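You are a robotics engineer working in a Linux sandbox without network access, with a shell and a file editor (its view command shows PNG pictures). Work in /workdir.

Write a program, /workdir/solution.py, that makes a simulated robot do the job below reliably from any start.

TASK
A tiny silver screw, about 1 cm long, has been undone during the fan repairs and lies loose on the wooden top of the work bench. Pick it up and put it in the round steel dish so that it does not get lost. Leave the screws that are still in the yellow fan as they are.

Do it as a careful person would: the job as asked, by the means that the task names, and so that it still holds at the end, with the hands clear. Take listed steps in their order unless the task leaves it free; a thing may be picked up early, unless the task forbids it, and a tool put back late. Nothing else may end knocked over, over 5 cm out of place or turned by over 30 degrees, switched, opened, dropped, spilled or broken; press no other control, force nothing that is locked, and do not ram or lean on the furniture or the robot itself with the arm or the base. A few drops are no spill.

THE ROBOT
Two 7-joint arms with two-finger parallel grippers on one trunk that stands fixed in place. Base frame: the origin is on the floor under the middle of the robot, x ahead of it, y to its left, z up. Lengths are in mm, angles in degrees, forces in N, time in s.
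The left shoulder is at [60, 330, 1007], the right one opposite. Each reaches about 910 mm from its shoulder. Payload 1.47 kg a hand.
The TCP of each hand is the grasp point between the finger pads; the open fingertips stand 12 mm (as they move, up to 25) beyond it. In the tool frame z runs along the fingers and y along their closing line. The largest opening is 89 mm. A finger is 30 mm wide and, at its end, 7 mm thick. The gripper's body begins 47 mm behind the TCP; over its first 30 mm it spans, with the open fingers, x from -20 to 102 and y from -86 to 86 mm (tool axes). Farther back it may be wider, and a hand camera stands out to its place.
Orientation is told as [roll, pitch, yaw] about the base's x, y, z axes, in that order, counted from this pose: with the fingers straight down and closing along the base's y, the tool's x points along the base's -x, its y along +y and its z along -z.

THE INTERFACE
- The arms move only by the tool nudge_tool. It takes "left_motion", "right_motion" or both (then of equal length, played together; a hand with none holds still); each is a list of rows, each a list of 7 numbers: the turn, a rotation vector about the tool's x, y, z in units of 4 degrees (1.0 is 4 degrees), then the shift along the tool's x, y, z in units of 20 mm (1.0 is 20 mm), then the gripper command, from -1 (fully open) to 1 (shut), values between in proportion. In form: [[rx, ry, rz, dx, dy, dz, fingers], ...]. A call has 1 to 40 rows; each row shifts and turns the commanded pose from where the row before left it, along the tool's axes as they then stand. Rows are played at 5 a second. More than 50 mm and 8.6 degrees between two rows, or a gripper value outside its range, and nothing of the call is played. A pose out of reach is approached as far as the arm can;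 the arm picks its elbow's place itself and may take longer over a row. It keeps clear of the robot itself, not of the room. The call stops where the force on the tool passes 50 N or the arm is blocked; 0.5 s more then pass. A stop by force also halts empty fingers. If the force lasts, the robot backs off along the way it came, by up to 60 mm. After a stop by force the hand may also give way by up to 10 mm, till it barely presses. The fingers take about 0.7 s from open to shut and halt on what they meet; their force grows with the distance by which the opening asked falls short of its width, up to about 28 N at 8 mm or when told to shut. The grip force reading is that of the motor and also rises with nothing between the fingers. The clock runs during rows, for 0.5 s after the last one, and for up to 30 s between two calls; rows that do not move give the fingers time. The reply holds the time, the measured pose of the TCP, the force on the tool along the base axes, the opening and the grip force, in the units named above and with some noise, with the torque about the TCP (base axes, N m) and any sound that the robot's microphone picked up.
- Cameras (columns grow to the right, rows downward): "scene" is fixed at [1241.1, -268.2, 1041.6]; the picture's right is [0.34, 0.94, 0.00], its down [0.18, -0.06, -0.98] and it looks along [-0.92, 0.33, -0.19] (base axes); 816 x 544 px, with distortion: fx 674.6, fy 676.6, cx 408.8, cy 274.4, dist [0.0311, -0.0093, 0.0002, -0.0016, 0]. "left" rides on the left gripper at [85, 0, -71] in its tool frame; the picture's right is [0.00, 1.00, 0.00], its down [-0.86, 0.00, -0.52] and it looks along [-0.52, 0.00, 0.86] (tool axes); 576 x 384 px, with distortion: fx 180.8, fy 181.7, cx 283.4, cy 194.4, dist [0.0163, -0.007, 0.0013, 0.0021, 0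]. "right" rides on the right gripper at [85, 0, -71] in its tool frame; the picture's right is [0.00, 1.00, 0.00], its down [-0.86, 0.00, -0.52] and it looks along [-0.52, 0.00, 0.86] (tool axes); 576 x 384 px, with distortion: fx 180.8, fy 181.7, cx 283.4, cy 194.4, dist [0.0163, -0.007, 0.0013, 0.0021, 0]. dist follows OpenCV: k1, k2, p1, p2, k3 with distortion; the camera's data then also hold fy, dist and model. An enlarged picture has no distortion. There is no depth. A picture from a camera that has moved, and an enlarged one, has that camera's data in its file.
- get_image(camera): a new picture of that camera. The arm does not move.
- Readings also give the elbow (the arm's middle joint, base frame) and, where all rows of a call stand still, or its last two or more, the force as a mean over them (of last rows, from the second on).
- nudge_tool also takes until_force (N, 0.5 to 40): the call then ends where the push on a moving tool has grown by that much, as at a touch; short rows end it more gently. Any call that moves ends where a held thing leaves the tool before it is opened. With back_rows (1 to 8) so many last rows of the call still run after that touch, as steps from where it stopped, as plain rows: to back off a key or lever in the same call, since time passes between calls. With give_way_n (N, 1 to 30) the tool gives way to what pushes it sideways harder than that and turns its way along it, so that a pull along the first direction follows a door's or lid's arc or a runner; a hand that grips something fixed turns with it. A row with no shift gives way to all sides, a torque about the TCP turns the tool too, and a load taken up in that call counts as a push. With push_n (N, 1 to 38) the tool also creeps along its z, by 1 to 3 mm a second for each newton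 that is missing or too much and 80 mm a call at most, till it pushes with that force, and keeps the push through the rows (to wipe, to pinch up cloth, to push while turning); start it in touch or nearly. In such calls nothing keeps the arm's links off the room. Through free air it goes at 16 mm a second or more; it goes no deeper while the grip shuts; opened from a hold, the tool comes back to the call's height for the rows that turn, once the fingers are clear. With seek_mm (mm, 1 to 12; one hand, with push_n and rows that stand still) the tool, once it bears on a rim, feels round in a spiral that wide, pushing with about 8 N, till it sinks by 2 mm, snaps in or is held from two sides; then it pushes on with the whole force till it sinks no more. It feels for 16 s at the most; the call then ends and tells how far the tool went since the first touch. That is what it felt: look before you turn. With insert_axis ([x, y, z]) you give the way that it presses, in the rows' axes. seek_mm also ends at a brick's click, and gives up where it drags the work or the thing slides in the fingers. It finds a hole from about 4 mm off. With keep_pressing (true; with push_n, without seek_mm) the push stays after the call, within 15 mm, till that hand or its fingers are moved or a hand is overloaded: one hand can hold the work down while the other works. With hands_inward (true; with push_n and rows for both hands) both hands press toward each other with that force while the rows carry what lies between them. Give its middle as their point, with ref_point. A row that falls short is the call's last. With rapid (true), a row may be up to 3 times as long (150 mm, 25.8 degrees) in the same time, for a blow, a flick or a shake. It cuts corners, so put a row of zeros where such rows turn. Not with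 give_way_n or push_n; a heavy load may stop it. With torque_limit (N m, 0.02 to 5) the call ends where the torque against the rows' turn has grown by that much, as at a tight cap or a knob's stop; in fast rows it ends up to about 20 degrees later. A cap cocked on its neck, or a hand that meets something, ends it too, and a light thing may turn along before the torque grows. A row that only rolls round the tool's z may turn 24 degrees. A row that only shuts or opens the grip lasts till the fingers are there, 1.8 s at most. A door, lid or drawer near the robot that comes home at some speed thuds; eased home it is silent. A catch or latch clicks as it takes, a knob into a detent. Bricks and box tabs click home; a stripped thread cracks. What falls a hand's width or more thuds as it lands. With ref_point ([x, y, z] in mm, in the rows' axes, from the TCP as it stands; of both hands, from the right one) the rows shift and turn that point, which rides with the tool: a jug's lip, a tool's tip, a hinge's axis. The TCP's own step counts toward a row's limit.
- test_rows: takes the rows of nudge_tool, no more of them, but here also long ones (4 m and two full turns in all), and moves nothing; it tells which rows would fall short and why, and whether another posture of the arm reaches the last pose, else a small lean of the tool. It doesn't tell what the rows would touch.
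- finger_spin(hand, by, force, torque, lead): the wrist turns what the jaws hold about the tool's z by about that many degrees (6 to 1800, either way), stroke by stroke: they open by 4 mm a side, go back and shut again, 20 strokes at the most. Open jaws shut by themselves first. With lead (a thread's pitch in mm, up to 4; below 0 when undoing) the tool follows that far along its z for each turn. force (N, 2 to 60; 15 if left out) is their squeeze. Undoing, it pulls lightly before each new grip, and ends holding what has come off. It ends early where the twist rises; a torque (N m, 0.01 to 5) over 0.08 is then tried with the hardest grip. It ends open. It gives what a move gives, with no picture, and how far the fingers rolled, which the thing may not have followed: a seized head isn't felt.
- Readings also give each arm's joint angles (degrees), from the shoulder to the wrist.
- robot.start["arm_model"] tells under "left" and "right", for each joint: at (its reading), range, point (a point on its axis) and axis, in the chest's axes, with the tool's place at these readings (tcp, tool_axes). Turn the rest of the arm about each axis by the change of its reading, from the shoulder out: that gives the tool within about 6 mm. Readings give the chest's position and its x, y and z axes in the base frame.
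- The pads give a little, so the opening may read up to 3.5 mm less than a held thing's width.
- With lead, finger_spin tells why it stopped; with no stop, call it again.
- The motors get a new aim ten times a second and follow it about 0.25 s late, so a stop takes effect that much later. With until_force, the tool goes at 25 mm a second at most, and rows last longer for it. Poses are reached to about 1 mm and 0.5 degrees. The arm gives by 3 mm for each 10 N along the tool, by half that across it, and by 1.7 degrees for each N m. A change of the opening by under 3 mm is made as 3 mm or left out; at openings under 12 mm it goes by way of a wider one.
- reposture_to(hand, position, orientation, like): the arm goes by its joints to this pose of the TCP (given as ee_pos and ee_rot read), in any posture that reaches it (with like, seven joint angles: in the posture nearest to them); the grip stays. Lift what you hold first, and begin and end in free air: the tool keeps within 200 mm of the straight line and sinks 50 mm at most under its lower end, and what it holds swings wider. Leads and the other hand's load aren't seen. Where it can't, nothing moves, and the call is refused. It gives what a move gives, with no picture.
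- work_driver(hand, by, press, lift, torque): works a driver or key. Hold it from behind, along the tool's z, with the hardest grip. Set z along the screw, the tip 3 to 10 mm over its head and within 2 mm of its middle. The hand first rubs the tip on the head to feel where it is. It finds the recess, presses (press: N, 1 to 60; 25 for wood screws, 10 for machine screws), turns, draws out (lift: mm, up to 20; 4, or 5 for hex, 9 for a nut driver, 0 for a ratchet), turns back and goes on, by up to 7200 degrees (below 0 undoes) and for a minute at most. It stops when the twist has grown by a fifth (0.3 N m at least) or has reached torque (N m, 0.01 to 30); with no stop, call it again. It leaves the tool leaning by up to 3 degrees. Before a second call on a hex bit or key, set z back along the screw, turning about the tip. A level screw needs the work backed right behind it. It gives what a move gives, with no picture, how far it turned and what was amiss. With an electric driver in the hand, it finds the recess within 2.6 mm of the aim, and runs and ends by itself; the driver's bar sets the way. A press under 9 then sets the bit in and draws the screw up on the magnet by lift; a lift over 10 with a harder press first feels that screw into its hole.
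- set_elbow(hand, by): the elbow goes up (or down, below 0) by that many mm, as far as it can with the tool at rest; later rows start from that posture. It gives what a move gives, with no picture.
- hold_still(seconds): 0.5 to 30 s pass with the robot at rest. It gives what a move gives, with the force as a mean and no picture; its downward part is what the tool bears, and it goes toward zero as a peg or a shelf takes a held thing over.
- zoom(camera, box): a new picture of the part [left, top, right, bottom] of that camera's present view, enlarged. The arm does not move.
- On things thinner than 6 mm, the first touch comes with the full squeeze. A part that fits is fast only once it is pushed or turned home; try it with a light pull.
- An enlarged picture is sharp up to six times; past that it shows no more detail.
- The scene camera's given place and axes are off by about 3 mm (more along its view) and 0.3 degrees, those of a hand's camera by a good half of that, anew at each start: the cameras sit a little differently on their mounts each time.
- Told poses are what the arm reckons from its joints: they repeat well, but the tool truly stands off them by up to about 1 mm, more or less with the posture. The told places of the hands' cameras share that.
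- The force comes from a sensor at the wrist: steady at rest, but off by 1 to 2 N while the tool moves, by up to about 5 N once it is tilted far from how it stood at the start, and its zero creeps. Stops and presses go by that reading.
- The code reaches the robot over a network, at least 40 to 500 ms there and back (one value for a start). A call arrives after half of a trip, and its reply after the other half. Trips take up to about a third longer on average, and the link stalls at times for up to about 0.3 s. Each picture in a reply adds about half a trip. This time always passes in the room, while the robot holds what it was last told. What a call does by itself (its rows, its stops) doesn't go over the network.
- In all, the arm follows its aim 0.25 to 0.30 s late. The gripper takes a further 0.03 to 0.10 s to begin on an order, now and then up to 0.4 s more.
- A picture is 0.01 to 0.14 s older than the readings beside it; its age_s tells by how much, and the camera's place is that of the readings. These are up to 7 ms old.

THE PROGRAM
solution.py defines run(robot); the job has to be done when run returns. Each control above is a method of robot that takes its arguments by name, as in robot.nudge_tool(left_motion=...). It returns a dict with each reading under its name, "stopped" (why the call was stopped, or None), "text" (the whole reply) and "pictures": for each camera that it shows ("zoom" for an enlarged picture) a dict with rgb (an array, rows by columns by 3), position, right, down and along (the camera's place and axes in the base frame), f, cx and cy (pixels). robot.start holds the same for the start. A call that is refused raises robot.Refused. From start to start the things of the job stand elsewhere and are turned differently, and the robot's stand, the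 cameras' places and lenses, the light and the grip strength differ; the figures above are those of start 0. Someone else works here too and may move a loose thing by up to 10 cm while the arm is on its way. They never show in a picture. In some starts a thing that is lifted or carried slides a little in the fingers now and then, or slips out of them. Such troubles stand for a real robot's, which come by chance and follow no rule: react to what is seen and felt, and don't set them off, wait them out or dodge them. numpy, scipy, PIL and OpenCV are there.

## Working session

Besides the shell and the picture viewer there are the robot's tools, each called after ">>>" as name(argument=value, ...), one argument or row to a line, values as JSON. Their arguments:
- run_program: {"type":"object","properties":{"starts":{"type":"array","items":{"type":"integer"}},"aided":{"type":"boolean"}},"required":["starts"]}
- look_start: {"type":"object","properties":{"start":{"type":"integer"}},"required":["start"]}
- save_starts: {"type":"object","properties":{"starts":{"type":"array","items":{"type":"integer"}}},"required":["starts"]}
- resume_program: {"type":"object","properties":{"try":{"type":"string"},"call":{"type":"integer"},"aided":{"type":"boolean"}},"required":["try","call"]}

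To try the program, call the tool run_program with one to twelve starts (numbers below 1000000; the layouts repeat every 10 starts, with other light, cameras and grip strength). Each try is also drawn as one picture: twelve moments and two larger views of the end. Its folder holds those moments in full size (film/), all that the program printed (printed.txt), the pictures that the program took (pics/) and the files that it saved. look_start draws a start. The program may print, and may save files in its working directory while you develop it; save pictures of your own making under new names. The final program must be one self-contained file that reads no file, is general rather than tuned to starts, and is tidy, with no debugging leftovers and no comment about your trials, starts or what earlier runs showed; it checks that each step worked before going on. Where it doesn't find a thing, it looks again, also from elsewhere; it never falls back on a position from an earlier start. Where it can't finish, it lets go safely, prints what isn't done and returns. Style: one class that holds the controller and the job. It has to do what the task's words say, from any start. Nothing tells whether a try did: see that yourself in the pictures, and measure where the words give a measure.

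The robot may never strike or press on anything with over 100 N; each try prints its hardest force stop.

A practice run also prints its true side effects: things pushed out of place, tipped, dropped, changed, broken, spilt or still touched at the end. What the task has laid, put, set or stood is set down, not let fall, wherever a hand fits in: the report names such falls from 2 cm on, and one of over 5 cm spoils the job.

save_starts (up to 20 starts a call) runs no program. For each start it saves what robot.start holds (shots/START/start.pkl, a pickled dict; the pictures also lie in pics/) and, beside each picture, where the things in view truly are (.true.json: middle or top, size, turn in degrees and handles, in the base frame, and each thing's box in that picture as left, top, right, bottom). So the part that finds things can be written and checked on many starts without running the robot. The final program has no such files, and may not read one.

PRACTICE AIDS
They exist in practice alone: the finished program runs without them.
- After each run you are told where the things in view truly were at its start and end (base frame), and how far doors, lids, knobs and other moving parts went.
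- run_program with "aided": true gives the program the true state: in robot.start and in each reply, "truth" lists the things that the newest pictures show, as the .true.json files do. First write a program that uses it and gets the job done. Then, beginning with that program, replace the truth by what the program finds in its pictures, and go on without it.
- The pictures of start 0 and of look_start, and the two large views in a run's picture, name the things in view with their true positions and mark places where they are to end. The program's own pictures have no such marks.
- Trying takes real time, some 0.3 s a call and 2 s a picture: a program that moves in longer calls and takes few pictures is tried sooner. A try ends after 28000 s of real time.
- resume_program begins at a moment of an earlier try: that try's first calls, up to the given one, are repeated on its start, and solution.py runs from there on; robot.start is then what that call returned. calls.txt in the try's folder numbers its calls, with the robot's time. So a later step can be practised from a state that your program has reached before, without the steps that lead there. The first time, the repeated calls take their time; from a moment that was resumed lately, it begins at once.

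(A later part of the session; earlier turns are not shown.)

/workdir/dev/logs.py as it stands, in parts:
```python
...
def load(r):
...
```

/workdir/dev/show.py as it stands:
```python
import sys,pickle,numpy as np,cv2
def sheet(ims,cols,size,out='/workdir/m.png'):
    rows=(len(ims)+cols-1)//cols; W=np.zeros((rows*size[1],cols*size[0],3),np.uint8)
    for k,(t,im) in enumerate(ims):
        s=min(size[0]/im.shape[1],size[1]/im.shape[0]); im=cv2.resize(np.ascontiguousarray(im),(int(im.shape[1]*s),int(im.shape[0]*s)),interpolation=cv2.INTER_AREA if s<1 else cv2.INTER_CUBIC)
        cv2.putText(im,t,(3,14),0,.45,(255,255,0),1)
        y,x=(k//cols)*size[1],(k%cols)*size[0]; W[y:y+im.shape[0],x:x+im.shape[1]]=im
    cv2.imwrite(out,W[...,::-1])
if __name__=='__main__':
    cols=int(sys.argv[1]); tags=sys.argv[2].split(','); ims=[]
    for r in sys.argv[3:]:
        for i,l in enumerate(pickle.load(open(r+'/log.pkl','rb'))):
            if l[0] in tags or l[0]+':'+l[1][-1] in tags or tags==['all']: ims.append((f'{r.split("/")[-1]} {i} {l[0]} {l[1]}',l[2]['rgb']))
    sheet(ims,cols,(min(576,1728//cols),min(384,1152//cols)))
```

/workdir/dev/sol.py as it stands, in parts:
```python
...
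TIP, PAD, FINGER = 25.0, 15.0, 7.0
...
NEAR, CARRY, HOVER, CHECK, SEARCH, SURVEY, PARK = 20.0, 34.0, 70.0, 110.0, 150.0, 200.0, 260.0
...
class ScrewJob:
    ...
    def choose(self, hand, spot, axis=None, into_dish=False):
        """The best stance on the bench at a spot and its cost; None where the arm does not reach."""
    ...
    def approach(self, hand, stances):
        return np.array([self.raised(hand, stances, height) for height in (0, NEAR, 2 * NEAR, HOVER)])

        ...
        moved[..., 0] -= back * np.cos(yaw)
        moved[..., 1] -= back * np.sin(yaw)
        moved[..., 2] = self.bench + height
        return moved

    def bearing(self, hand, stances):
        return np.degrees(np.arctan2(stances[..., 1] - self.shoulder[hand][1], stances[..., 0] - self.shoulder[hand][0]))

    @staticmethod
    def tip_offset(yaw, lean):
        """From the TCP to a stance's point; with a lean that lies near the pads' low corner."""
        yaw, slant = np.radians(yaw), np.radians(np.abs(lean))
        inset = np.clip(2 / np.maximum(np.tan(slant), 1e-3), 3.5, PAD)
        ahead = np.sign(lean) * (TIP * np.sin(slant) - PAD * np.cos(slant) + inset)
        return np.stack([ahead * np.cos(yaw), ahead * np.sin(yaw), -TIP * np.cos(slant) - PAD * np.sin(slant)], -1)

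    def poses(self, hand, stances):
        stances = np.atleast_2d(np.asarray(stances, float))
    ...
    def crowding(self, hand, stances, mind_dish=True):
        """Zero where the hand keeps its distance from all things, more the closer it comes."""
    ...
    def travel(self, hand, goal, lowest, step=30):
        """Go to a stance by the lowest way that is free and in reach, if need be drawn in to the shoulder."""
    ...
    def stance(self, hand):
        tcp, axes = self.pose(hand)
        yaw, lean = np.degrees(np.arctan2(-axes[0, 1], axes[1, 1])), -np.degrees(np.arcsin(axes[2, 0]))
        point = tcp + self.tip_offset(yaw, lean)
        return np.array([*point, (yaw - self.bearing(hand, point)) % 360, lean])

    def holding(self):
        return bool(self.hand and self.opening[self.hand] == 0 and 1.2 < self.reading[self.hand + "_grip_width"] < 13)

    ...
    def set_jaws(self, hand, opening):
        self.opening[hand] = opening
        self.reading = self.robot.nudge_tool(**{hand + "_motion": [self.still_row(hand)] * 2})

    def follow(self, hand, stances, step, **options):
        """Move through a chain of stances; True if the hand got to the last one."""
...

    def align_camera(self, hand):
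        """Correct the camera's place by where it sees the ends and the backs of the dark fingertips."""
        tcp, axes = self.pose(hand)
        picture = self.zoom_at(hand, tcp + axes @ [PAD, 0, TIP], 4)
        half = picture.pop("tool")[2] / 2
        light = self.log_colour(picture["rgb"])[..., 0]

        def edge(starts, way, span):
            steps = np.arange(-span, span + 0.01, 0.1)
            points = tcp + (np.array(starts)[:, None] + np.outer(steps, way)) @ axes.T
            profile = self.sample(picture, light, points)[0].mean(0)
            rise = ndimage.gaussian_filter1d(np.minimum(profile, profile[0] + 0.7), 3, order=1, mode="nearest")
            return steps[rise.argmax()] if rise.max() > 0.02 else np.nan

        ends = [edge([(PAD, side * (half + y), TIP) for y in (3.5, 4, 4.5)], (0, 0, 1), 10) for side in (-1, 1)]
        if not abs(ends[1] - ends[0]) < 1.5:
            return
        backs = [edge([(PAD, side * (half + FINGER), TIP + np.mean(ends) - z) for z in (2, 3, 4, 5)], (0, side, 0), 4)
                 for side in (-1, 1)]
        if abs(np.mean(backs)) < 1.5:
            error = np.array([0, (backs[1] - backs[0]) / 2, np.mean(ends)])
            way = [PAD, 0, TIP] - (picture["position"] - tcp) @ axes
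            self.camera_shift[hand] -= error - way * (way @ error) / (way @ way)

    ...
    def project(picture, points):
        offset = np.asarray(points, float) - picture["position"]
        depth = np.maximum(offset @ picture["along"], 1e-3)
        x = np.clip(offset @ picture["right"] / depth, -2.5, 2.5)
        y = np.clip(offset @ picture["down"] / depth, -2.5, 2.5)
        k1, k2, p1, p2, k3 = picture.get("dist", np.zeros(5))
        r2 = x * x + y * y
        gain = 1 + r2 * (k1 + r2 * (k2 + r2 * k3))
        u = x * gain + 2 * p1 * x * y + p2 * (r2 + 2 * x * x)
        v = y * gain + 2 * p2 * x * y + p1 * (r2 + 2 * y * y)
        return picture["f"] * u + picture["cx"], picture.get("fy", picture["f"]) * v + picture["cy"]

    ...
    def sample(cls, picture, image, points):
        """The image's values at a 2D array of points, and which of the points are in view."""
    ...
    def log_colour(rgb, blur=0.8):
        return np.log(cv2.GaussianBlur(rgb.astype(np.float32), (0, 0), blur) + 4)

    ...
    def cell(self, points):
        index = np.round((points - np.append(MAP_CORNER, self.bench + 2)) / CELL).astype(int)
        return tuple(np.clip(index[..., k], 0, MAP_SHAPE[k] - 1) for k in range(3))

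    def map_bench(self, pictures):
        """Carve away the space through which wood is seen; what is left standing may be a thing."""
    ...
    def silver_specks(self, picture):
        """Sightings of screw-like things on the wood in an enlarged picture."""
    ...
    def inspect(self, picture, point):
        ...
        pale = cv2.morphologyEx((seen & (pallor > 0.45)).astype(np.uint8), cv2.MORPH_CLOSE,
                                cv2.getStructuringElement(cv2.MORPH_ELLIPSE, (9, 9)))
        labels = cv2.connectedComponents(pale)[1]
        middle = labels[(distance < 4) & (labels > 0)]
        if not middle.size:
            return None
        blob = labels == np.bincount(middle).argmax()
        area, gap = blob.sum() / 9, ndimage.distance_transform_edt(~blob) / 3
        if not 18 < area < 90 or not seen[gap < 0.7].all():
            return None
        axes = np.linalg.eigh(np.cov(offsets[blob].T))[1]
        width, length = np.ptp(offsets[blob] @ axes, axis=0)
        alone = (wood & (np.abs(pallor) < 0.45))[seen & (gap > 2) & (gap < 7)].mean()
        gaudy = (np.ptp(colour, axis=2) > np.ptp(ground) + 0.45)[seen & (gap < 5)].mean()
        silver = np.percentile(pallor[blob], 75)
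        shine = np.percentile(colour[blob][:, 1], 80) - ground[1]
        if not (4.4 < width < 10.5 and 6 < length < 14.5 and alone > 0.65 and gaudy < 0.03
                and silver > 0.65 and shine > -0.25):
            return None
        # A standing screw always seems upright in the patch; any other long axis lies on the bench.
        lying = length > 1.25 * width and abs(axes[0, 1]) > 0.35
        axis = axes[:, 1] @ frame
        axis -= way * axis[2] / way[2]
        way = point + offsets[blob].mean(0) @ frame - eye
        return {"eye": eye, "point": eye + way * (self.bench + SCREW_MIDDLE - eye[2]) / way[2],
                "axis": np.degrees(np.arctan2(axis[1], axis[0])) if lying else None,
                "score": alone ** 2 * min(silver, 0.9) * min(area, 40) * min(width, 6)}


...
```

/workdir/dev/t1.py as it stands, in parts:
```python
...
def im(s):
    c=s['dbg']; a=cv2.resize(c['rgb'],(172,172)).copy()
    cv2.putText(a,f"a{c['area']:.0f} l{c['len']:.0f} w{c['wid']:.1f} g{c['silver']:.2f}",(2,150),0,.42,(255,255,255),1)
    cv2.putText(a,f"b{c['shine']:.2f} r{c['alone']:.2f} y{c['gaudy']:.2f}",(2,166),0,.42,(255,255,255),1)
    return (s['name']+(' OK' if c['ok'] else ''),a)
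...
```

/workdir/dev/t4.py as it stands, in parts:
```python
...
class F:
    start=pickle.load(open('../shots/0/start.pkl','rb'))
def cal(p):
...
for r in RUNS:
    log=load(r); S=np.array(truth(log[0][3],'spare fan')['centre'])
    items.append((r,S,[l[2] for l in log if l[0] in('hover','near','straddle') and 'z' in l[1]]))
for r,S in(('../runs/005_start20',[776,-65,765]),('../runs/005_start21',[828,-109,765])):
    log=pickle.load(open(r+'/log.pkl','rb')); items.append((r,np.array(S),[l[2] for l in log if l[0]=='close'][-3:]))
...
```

View /workdir/m.png

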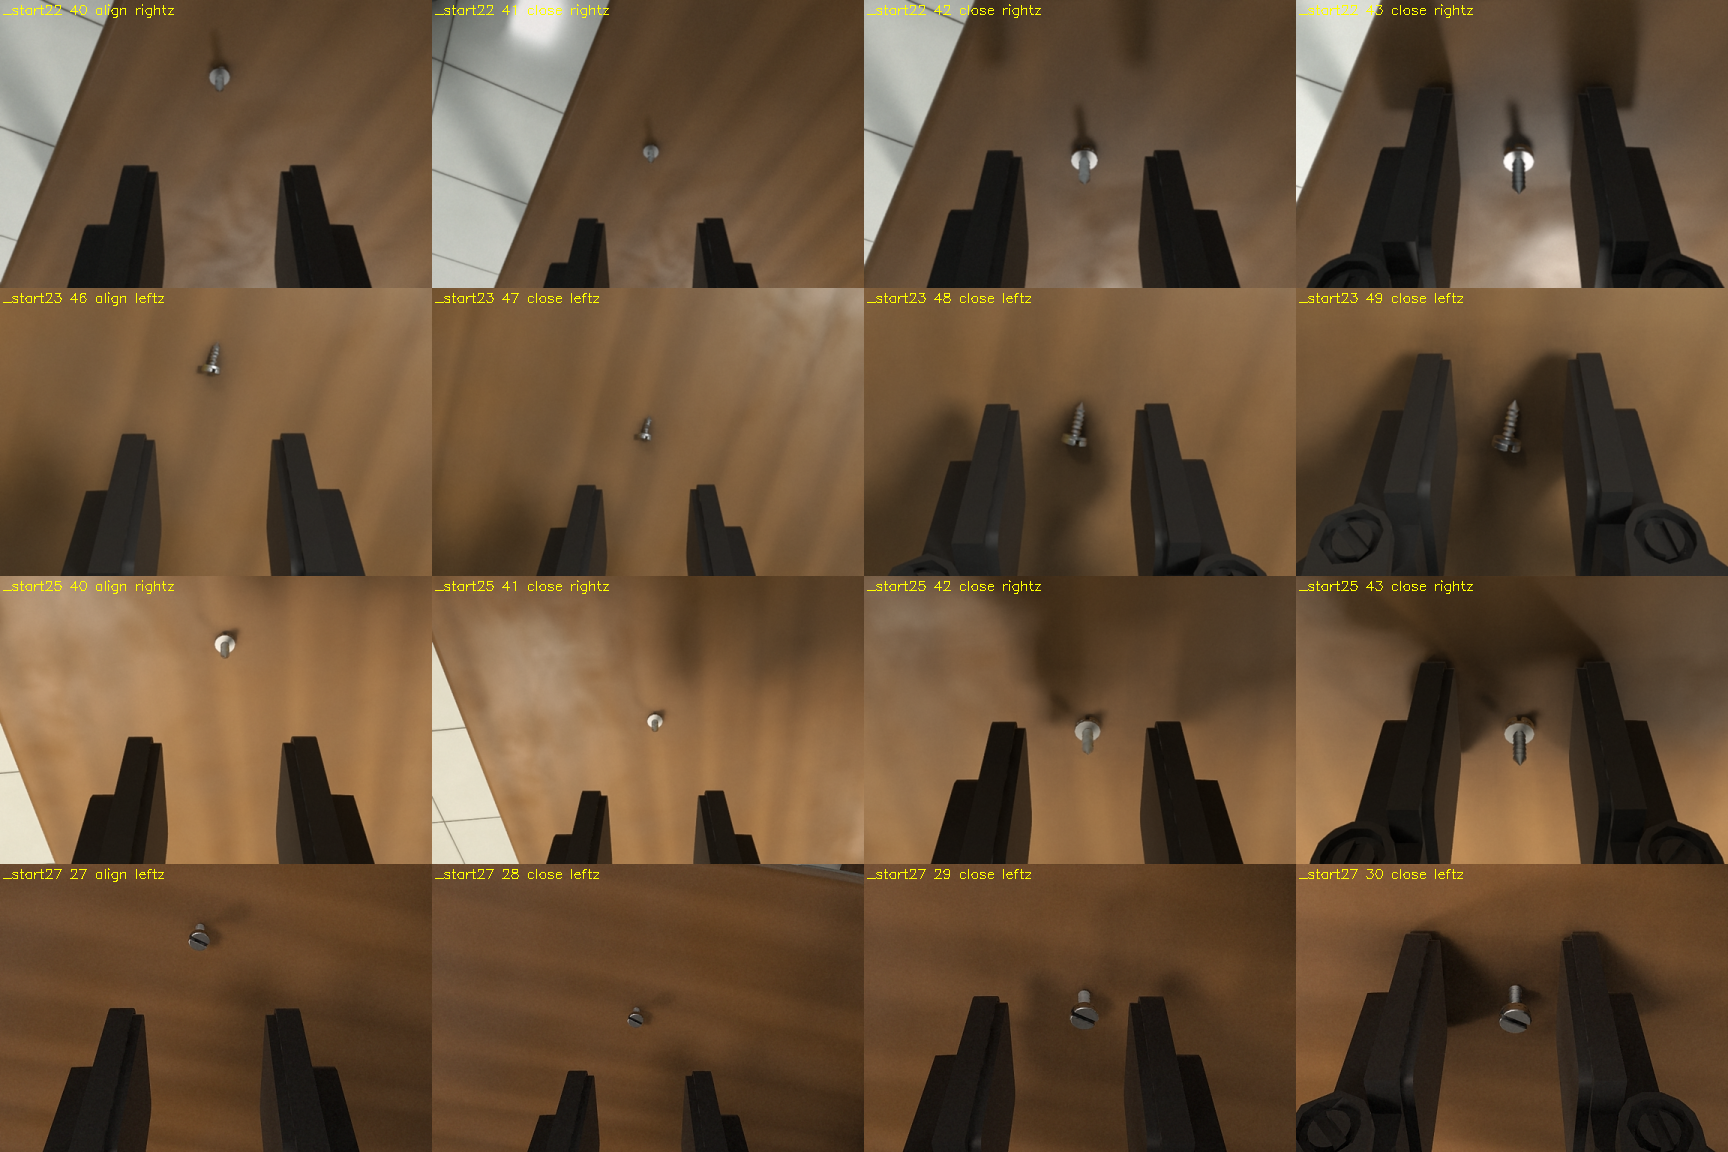

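```bash
cd /workdir/dev; cat > feats.py <<'E'
"""features of all candidates, unfiltered, from logs of the wrapper"""
import sys,glob,pickle,numpy as np,cv2,types
from show import sheet
src=open('sol.py').read()
src=src.replace('        if not 18 < area < 90 or not seen[gap < 0.7].all():','        if not 8 < area < 110 or not seen[gap < 0.7].all():')
import re
src=re.sub(r'        if not \d+ < area < \d+ or not seen','        if not 8 < area < 110 or not seen',src)
i=src.index('        shine = '); i=src.index('\n',i)+1
src=src[:i]+'        ALL.append(dict(area=area,wid=width,len=length,alone=alone,gaudy=gaudy,silver=silver,shine=shine,rgb=rgb.astype(np.uint8),P=point,way=way.copy(),ok=False,score=0))\n'+src[i:]
M=types.ModuleType('m'); M.ALL=[]; exec(src,M.__dict__)
class J(M.ScrewJob):
    def inspect(s,p,q):
        n=len(M.ALL); r=super().inspect(p,q)
        if r: M.ALL[-1].update(ok=True,score=r['score'])
        return r
class F: start=pickle.load(open('../shots/0/start.pkl','rb'))
T=[];Fa=[];vis=0;missed=[]
for r in sorted(sum((glob.glob('../runs/'+a) for a in sys.argv[1:]),[])):
    log=pickle.load(open(r+'/log.pkl','rb')); j=J(F); j.bench=760.; j.dish=log[3][3]['dish']; j.dish_radius=log[3][3]['radius']; j.map_bench([l[2] for l in log[:3]]+[l[2] for l in log[3:] if 'z' not in l[1]][:3]); S=None
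    for i,l in enumerate(log):
        t=[x for x in l[3]['truth'] or [] if 'spare fan' in x['name']]
        if t: S=np.array(t[0]['centre']); tilt=t[0].get('tilt',0)
        if l[0] not in('tile','close') or 'z' not in l[1]: continue
        j.bench=l[3]['bench']; j.dish=l[3]['dish']; j.dish_radius=l[3]['radius']; M.ALL.clear(); j.silver_specks(l[2]); hit=[]
        for c in M.ALL:
            c['name']=f"{r.split('start')[1]} {i} {l[0][0]} {l[1][:2]}"
            if S is not None and np.linalg.norm(np.cross(S-c['P'],c['way']))<9: c['tilt']=tilt; hit.append(c)
            else: Fa.append(c)
        if hit: T.append(max(hit,key=lambda c:(c['score'],c['area'])))
        elif t and S[2]<767:
            p=l[2]; u,v=j.project(p,S); H,W=p['rgb'].shape[:2]
            if 15<u<W-15 and 15<v<H-15 and j.sample(p,p['rgb'],S[None,None])[1].all(): missed.append((f"{r.split('start')[1]} {i} {l[0][0]} {l[1][:2]} MISS",cv2.getRectSubPix(p['rgb'],(100,100),(float(u),float(v)))))
print('true',len(T),'ok',sum(c['ok'] for c in T),'missed',len(missed),'false',len(Fa),'ok',sum(c['ok'] for c in Fa))
for k in('area','len','wid','alone','gaudy','silver','shine','score'):
    print(k,np.percentile([c[k] for c in T],[0,2,10,50,90,98,100]).round(2))
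def im(c):
    a=cv2.resize(c['rgb'],(172,172)).copy()
    cv2.putText(a,f"a{c['area']:.0f} l{c['len']:.0f} w{c['wid']:.1f} g{c['silver']:.2f}",(2,150),0,.42,(255,255,255),1)
    cv2.putText(a,f"b{c['shine']:.2f} r{c['alone']:.2f} y{c['gaudy']:.2f}",(2,166),0,.42,(255,255,255),1)
    return (c['name']+(f" OK {c['score']:.0f}" if c['ok'] else ''),a)
pad=lambda L,n:(L+[('',np.zeros((9,9,3),np.uint8))]*n)[:n]
sheet(pad([im(c) for c in sorted(T,key=lambda c:c['score'])],20)+pad(missed,10*min(2,(len(missed)+9)//10))+[im(c) for c in sorted(Fa,key=lambda c:-c['score']-c['alone']*(c['len']<15)*min(c['silver'],.7)*min(c['area'],20)/20)[:20]],10,(172,172))
E
python3 feats.py '005_*' '006_*'
cat > t5.py <<'E'
import pickle,glob,sys
from sol import *
J=ScrewJob
for r in sorted(glob.glob('../runs/006*')):
  for l in pickle.load(open(r+'/log.pkl','rb')):
    if l[0]!='align': continue
    picture=dict(l[2]); tcp,axes,w=picture.pop('tool'); half=w/2; light=J.log_colour(picture['rgb'])[...,0]
    def edge(starts, way, span):
            steps = np.arange(-span, span + 0.01, 0.1)
            points = tcp + (np.array(starts)[:, None] + np.outer(steps, way)) @ axes.T
            profile = J.sample(picture, light, points)[0].mean(0)
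            rise = ndimage.gaussian_filter1d(np.minimum(profile, profile[0] + 0.7), 3, order=1, mode="nearest")
            return round(steps[rise.argmax()],1),round(float(rise.max()),3),round(float(profile[0]),2),round(float(profile[-1]),2)
    ends = [edge([(PAD, side * (half + y), TIP) for y in (3.5, 4, 4.5)], (0, 0, 1), 10) for side in (-1, 1)]
    backs = [edge([(PAD, side * (half + FINGER), TIP + ends[0][0] - z) for z in (2, 3, 4, 5)], (0, side, 0), 4) for side in (-1, 1)]
    print(r[-2:],np.array(ends+backs).ravel().tolist())
E
python3 t5.py
```

```text
true 74 ok 73 missed 3 false 170 ok 11
area [29.44 30.76 34.78 43.56 54.28 56.29 57.67]
len [ 6.75  7.03  7.44 10.44 11.36 12.02 12.09]
wid [4.49 4.89 6.01 6.91 7.41 7.71 7.88]
alone [0.96 1.   1.   1.   1.   1.   1.  ]
gaudy [0. 0. 0. 0. 0. 0. 0.]
silver [0.65 0.69 0.77 0.89 0.97 1.05 1.12]
shine [0.07 0.1  0.15 0.33 0.55 0.66 0.87]
score [  0.   114.94 157.41 212.35 216.   216.   216.  ]
t1 [-5.4, 0.057, 3.57, 4.41, -5.5, 0.073, 3.6, 4.82, -0.8, 0.079, 3.54, 4.36, -0.6, 0.081, 3.62, 4.96]
t1 [0.3, 0.056, 3.56, 4.41, -0.0, 0.071, 3.61, 4.84, 0.2, 0.077, 3.58, 4.39, -0.3, 0.076, 3.61, 5.0]
14 [-2.0, 0.076, 3.56, 4.93, -1.9, 0.07, 3.46, 4.63, 0.8, 0.08, 3.48, 5.02, -1.3, 0.082, 3.49, 4.69]
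22 [-7.5, 0.072, 3.37, 4.57, -7.5, 0.068, 3.39, 4.44, -0.7, 0.089, 3.39, 4.66, 0.2, 0.084, 3.4, 4.45]
22 [-0.2, 0.067, 3.3, 4.64, -0.2, 0.071, 3.31, 4.78, 0.5, 0.087, 3.31, 4.65, 1.0, 0.085, 3.36, 4.85]
23 [-0.5, 0.07, 3.44, 4.72, -0.3, 0.066, 3.41, 4.53, 0.8, 0.078, 3.41, 4.69, -1.2, 0.085, 3.43, 4.35]
23 [0.2, 0.07, 3.67, 4.9, 0.5, 0.069, 3.65, 4.67, -0.7, 0.084, 3.68, 4.9, 0.5, 0.085, 3.66, 4.59]
23 [-0.1, 0.07, 3.84, 4.86, -0.1, 0.071, 3.84, 4.91, 0.3, 0.084, 3.84, 4.84, -0.7, 0.083, 3.83, 4.95]
25 [-4.9, 0.071, 3.59, 5.07, -4.7, 0.065, 3.6, 4.48, -1.7, 0.086, 3.59, 5.04, 1.3, 0.074, 3.49, 4.67]
25 [-1.2, 0.075, 3.56, 5.23, -1.2, 0.071, 3.58, 5.16, 0.8, 0.084, 3.56, 5.18, -0.3, 0.08, 3.56, 5.07]
26 [-1.9, 0.069, 3.71, 4.93, -1.5, 0.053, 3.63, 4.48, 0.2, 0.082, 3.73, 4.96, -0.5, 0.07, 3.67, 4.33]
27 [-1.5, 0.065, 3.29, 4.69, 0.9, 0.057, 3.6, 4.62, 3.9, 0.066, 3.77, 3.98, -2.6, 0.085, 3.36, 4.41]
28 [-3.1, 0.072, 3.71, 4.88, -3.0, 0.062, 3.59, 4.53, -0.2, 0.084, 3.72, 4.86, 0.7, 0.086, 3.63, 4.46]
29 [-5.3, 0.077, 3.69, 4.91, -5.4, 0.074, 3.67, 4.53, -0.3, 0.087, 3.69, 5.1, -0.9, 0.079, 3.65, 4.57]
```

View /workdir/m.png

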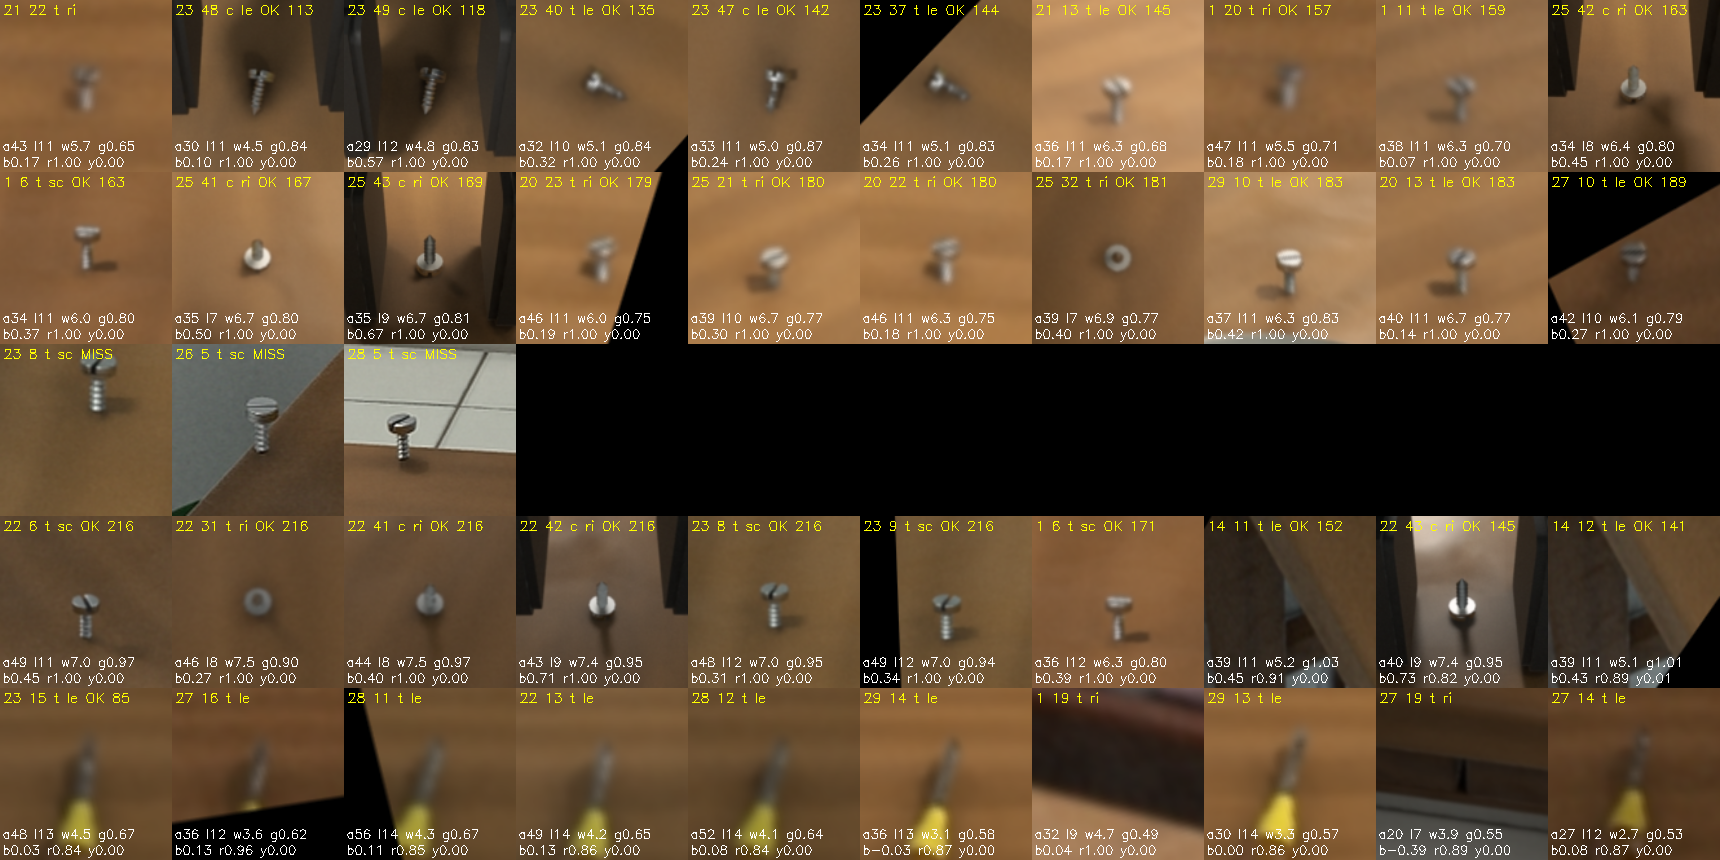

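```bash
cd /workdir/dev; cat > t6.py <<'E'
import pickle,glob,json
from sol import *
J=ScrewJob
for i in range(20):
    s=pickle.load(open(f'../shots/{i}/start.pkl','rb')); o=[]
    for cam in('scene','left','right'):
        f=glob.glob(f'../shots/{i}/**/*{cam}*.true.json',recursive=True)[0]; t=json.load(open(f)); t=t.get('things',t) if isinstance(t,dict) else t
        for x in t:
            if 'spare fan' in x['name']:
                b=[v for k,v in x.items() if 'box' in k][0]; p=s['pictures'][cam]; u,v=J.project(p,x['centre']); d=(x['centre']-p['position'])@p['along']/p['f']
                o.append((cam,round(((b[0]+b[2])/2-u)*d,1),round(((b[1]+b[3])/2-v)*d,1)))
    print(i,np.array(o).ravel().tolist())
log=pickle.load(open('../runs/006_start23/log.pkl','rb'))
from show import sheet
ims=[]
for l in log[:10]:
    if 'scene' in l[1]:
        p=l[2]; im=p['rgb'].copy()
        for P in([663,7,765],[680,280,782]):
            u,v=J.project(p,P); cv2.circle(im,(int(u),int(v)),8,(0,255,0))
        print(l[1],p['position'],p['along'],p['f'],p['cx'],p['cy']); ims.append((l[1],im))
sheet(ims[:1]+ims[-2:],3,(576,384))
E
python3 t6.py
```

```text
Traceback (most recent call last):
  File "/workdir/dev/t6.py", line 10, in <module>
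    b=[v for k,v in x.items() if 'box' in k][0]; p=s['pictures'][cam]; u,v=J.project(p,x['centre']); d=(x['centre']-p['position'])@p['along']/p['f']
      ~~~~~~~~~~~~~~~~~~~~~~~~~~~~~~~~~~~~~~^^^
IndexError: list index out of range
```

View /workdir/m.png

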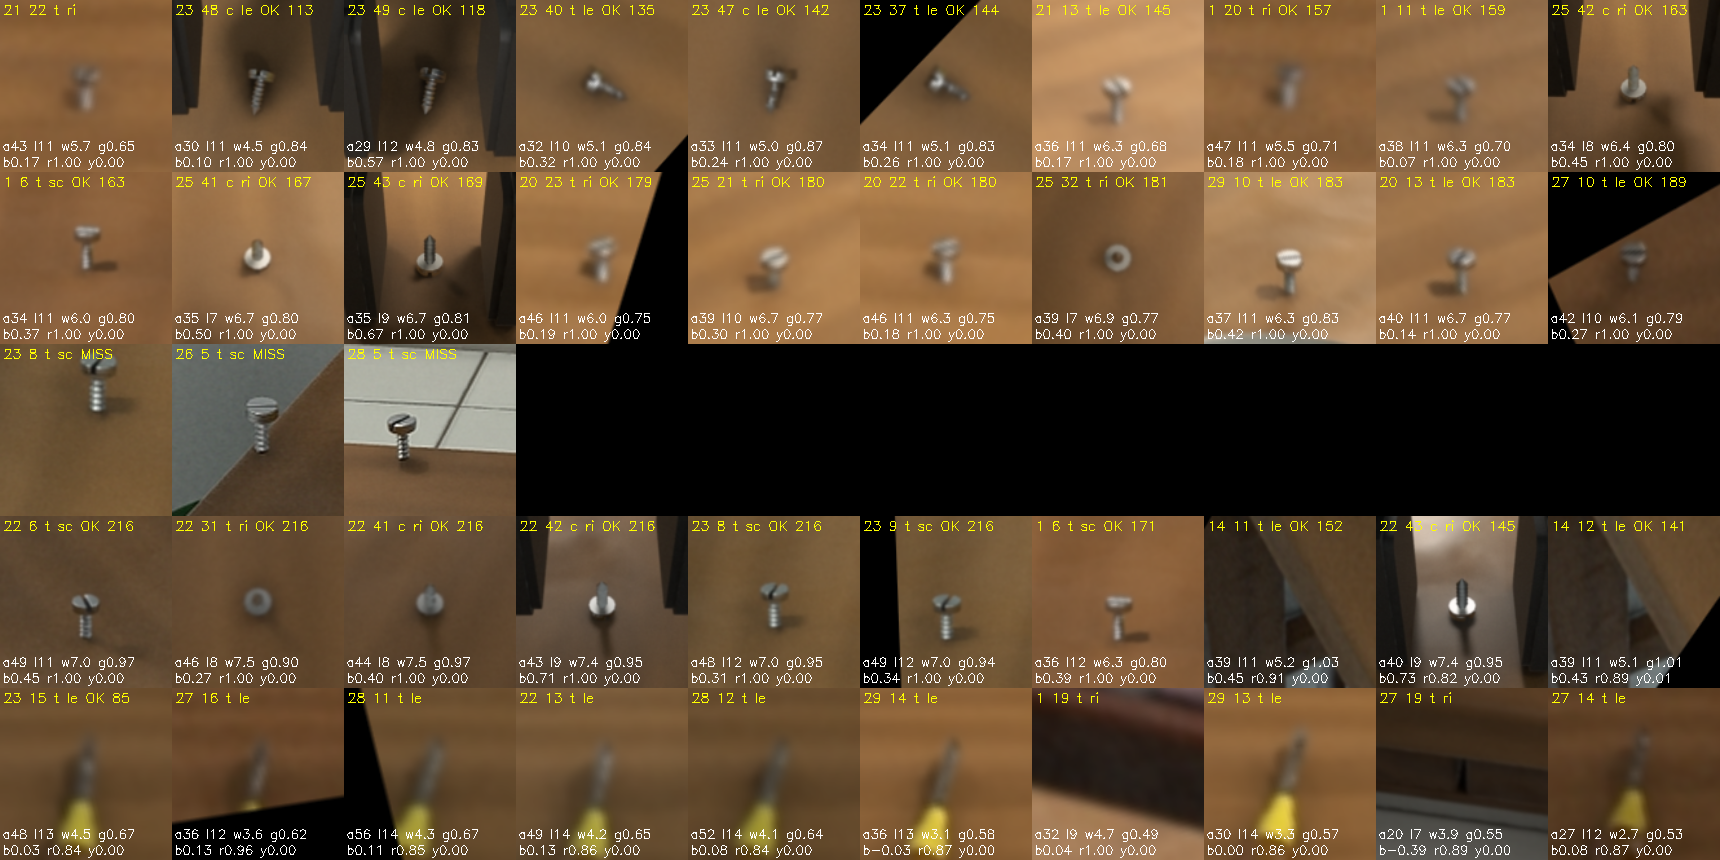

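```bash
cd /workdir/dev; head -c 500 $(ls ../shots/3/pics/*scene*.true.json | head -1); echo; sed -i "s/if 'box' in k\]/if isinstance(v,list) and len(v)==4 and not isinstance(v[0],list)]/" t6.py; python3 t6.py
```

```text
{"time_s": 0.0, "things": [{"name": "spare fan screw 1", "centre": [663.0, 7.0, 765.0], "size": [7.0, 7.0, 11.0], "yaw": 77.0, "tilt": 0, "foot_top_z": [760.0, 771.0], "box": [448, 478, 456, 491]}, {"name": "screw dish", "centre": [680.0, 280.0, 772.0], "size": [100.0, 98.0, 24.0], "yaw": 173.0, "tilt": 0, "foot_top_z": [760.0, 783.0], "box": [554, 350, 644, 400]}]}Traceback (most recent call last):
  File "/workdir/dev/t6.py", line 10, in <module>
    b=[v for k,v in x.items() if isinstance(v,list) and len(v)==4 and not isinstance(v[0],list)][0]; p=s['pictures'][cam]; u,v=J.project(p,x['centre']); d=(x['centre']-p['position'])@p['along']/p['f']
      ~~~~~~~~~~~~~~~~~~~~~~~~~~~~~~~~~~~~~~~~~~~~~~~~~~~~~~~~~~~~~~~~~~~~~~~~~~~~~~~~~~~~~~~~~~^^^
IndexError: list index out of range
```

View /workdir/m.png

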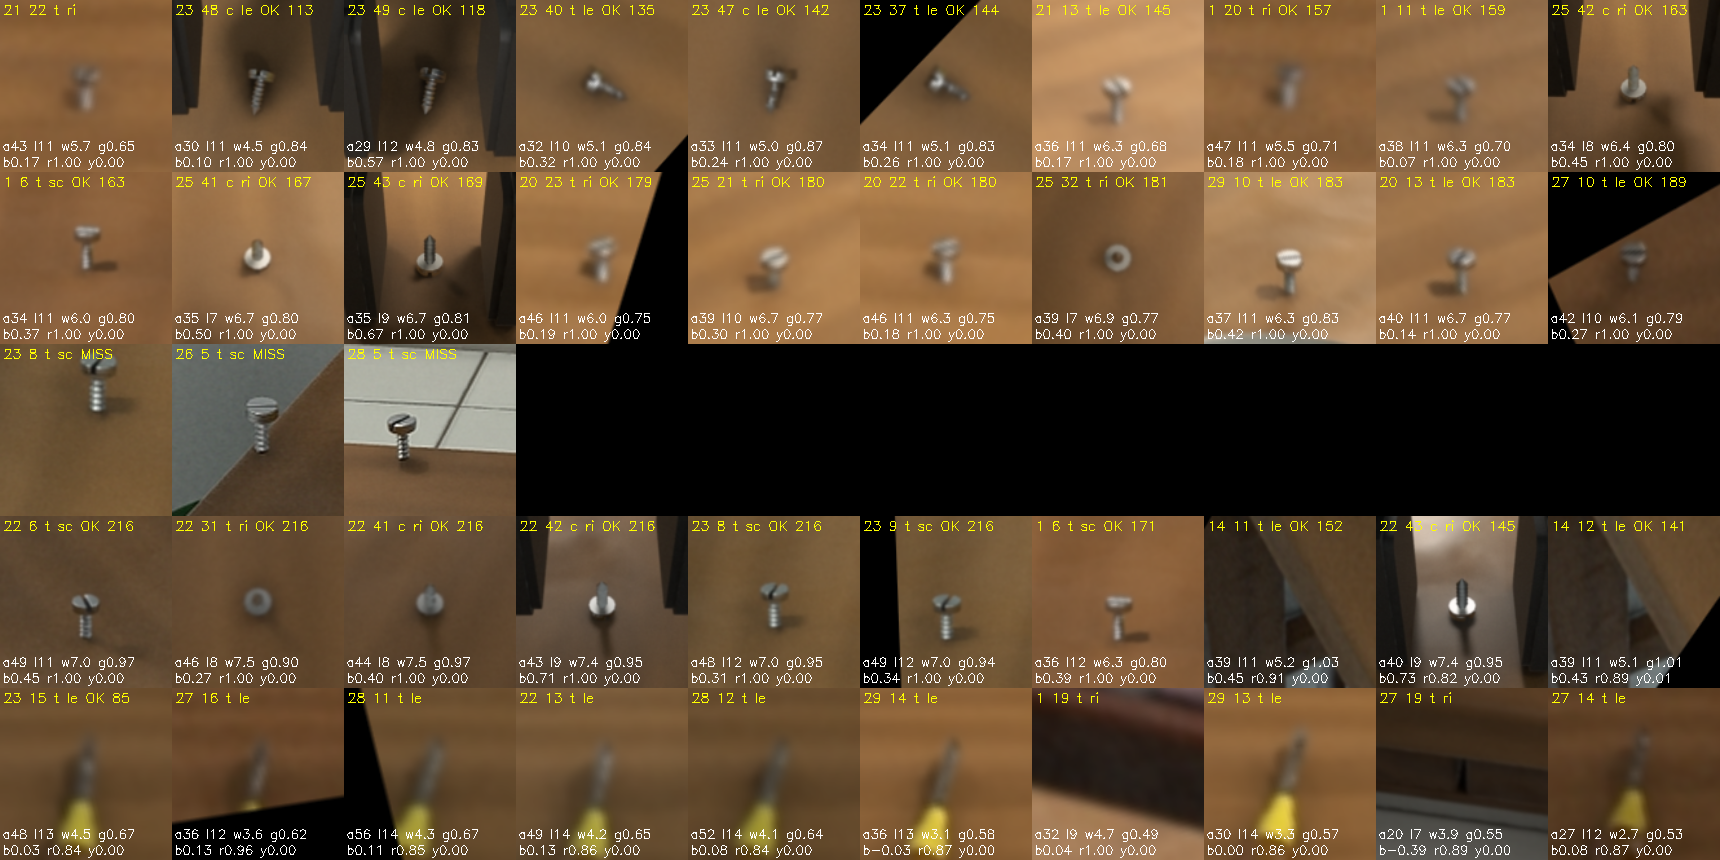

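```bash
cd /workdir/dev; sed -i "s/if 'spare fan' in x\['name'\]:/if 'spare fan' in x['name'] and 'box' in x:/" t6.py; python3 t6.py
```

```text
0 ['scene', '4.5', '-1.8']
1 ['scene', '-3.6', '-4.4']
2 ['scene', '-0.6', '-4.4']
3 ['scene', '-0.4', '0.8']
4 ['scene', '4.0', '2.6']
5 ['scene', '2.7', '-5.7']
6 ['scene', '2.4', '-4.3']
7 ['scene', '-1.0', '-5.6']
8 ['scene', '-2.5', '-1.1']
9 ['scene', '-2.2', '1.1']
10 ['scene', '-0.2', '2.1']
11 ['scene', '2.0', '1.9']
12 ['scene', '0.3', '0.4']
13 ['scene', '5.6', '-4.4']
14 ['scene', '-3.8', '-1.8']
15 ['scene', '0.7', '1.5']
16 ['scene', '-4.9', '0.6']
17 ['scene', '-7.7', '-5.1']
18 ['scene', '1.1', '4.6']
19 ['scene', '-1.2', '-2.1']
scene [ 728.9 -586.2 1057.2] [-0.2593  0.946  -0.1946] 724.0 408.8 274.4
scenez [ 728.9 -586.2 1057.2] [-0.2593  0.946  -0.1946] 1916.2 1072.4 720.5
scenez [ 728.9 -586.2 1057.2] [-0.2593  0.946  -0.1946] 1902.8 410.8 718.4
scenez [ 728.9 -586.2 1057.2] [-0.2593  0.946  -0.1946] 1902.0 410.8 278.3
scenez [ 728.9 -586.2 1057.2] [-0.2593  0.946  -0.1946] 1902.7 -250.2 278.5
scenez [ 728.9 -586.2 1057.2] [-0.2593  0.946  -0.1946] 1907.2 1069.3 -162.7
scenez [ 728.9 -586.2 1057.2] [-0.2593  0.946  -0.1946] 1902.8 410.8 -162.7
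scenez [ 728.9 -586.2 1057.2] [-0.2593  0.946  -0.1946] 1907.2 -251.5 -163.1
```

```bash
cd /workdir; python3 - <<'E'
s=open('dev/sol.py').read()
a=s.index('    def align_camera'); b=s.index('    @staticmethod\n    def project')
s=s[:a]+'''    def align_camera(self, hand):
        """Correct the camera's place by where it sees the outline of the dark fingertips."""
        tcp, axes = self.pose(hand)
        picture = self.zoom_at(hand, tcp + axes @ [PAD, 0, TIP], 4)
        half = picture.pop("tool")[2] / 2
        y, z = np.meshgrid(np.arange(-150, 151) / 5, TIP + np.arange(-90, 51) / 5, indexing="ij")
        points = tcp + np.dstack([np.full_like(y, PAD), y, z]) @ axes.T
        light = self.sample(picture, self.log_colour(picture["rgb"])[..., 0], points)[0]
        light = np.minimum(light, np.percentile(light, 5) + 0.8)
        outside = np.maximum(np.abs(y) - half - FINGER, z - TIP)
        outline = (outside * np.exp(-2 * outside ** 2) * (np.abs(y) > half + 2.5))[35:-35, 60:-40]
        outline = np.where(outline > 0, outline / outline[outline > 0].sum(), -outline / outline[outline < 0].sum())
        contrast = cv2.matchTemplate(light, outline.astype(np.float32), cv2.TM_CCORR)
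        if contrast.max() > 0.25:
            error = np.array([0, *(np.array(np.unravel_index(contrast.argmax(), contrast.shape)) - [35, 60]) / 5])
            way = [PAD, 0, TIP] - (picture["position"] - tcp) @ axes
            self.camera_shift[hand] -= error - way * (way @ error) / (way @ way)

'''+s[b:]
s=s.replace("        r2 = x * x + y * y\n","        r2 = np.minimum(x * x + y * y, 4)\n")
s=s.replace("if not 18 < area < 90 or","if not 14 < area < 90 or")
s=s.replace('''        if not (4.4 < width < 10.5 and 6 < length < 14.5 and alone > 0.65 and gaudy < 0.03
                and silver > 0.65 and shine > -0.25):
            return None
''','''        # A faint or thin speck passes only where it is clearly no part of something else.
        plain = alone > 0.95 and width > 3.2 and silver > 0.58 or alone > 0.65 and width > 4.8 and silver > 0.75
        if not (plain and width < 10.5 and 5.5 < length < 14.5 and gaudy < 0.03 and shine > -0.3):
            return None
''')
s=s.replace('"score": alone ** 2 * min(silver, 0.9) * min(area, 40) * min(width, 6)}','"score": alone ** 4 * min(silver, 0.85) * min(area, 35) * min(width, 5.5) * (1 if "tool" in picture else 0.7)}')
s=s.replace("1.2 < self.reading","0.7 < self.reading")
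open('dev/sol.py','w').write(s)
E
cd dev; cat > t5.py <<'E'
import pickle,glob,sys
from sol import *
class F: start=pickle.load(open('../shots/0/start.pkl','rb'))
class J(ScrewJob):
    def pose(s,h): return s.p['tool'][:2]
    def zoom_at(s,*a): return dict(s.p)
for r in sorted(glob.glob('../runs/00[56]*')):
  o=[]
  for l in pickle.load(open(r+'/log.pkl','rb')):
    if l[0]!='align': continue
    j=J(F); j.p=l[2]; j.align_camera('left'); o.append(j.camera_shift['left'].round(1).tolist())
  print(r[-2:],o)
E
python3 t5.py; python3 feats.py '005_*' '006_*' | head -1
cat > stress.py <<'E'


class Stress(Logged):
    """after each grasp, drop the screw somewhere and let the job recover"""
    PLAN = ['free', 'free', 'dish']
    def __init__(s, robot):
        super().__init__(robot); s.plan = list(s.PLAN); s.rng = np.random.default_rng(int(abs(robot.start['left_ee_pos'][0]) * 10))
    def say(s, *a):
        if a[0] in ('align', 'scan', 'bench'): return
        super().say(*a)
    def deliver(s):
        if not s.plan: return super().deliver()
        kind = s.plan.pop(0); h = s.hand
        for _ in range(300):
            if kind == 'free': P = np.array([s.rng.uniform(600, 800), s.rng.uniform(-330, 330), s.bench])
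            if kind == 'far': P = np.array([s.rng.uniform(770, 880), s.rng.uniform(-400, 400), s.bench])
            if kind == 'other': P = np.array([s.rng.uniform(700, 800), -np.sign(s.dish[1]) * s.rng.uniform(280, 400), s.bench])
            if kind in ('dish', 'in'):
                a = s.rng.uniform(0, 6.28); P = np.array([*(s.dish + (56 if kind == 'dish' else 20) * np.array([np.cos(a), np.sin(a)])), s.bench])
            elif np.linalg.norm(P[:2] - s.dish) < 110: continue
            if not ndimage.binary_erosion(s.on_bench, iterations=12)[s.cell(P)[:2]]: continue
            st, c = s.choose(h, P, into_dish=True)
            if st is not None and s.crowding(h, s.approach(h, st), False).max() == 0: break
        if s.travel(h, st + [0, 0, CARRY, 0, 0], CARRY, 20):
            if kind not in ('dish', 'in'): s.follow(h, [st + [0, 0, 14, 0, 0]], 10)
            s.set_jaws(h, 26); s.reading = s.robot.hold_still(seconds=1)
        s.last_spot = s.stance(h)[:3]; s.picture(h)
        s.say('DROP', kind, P[:2].round(), 'truth', [(x['centre'], x['tilt'], x['yaw']) for x in s.truth if 'spare fan' in x['name']])
        return False
JOB = Stress
E
cd ..; cat dev/sol.py dev/wrap.py dev/stress.py > solution.py; python3 -c "import solution"
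```

```text
20 [[0.9, 0.6, 0.7]]
21 [[3.6, 0.4, 2.6], [3.4, 0.2, 2.5]]
t1 [[2.6, -0.6, 1.9], [-0.0, 0.2, 0.0]]
14 [[0.9, 1.0, 0.7]]
22 [[3.6, -0.4, 2.6], [0.1, -0.8, 0.1]]
23 [[0.2, 1.0, 0.1], [-0.1, -0.6, -0.1], [0.1, 0.6, 0.1]]
25 [[2.3, -1.6, 1.6], [0.6, 0.6, 0.4]]
26 [[0.9, 0.4, 0.6]]
27 [[-0.4, 2.8, -0.3]]
28 [[1.5, -0.4, 1.1]]
29 [[2.6, 0.0, 1.8]]
true 74 ok 74 missed 3 false 170 ok 11
```

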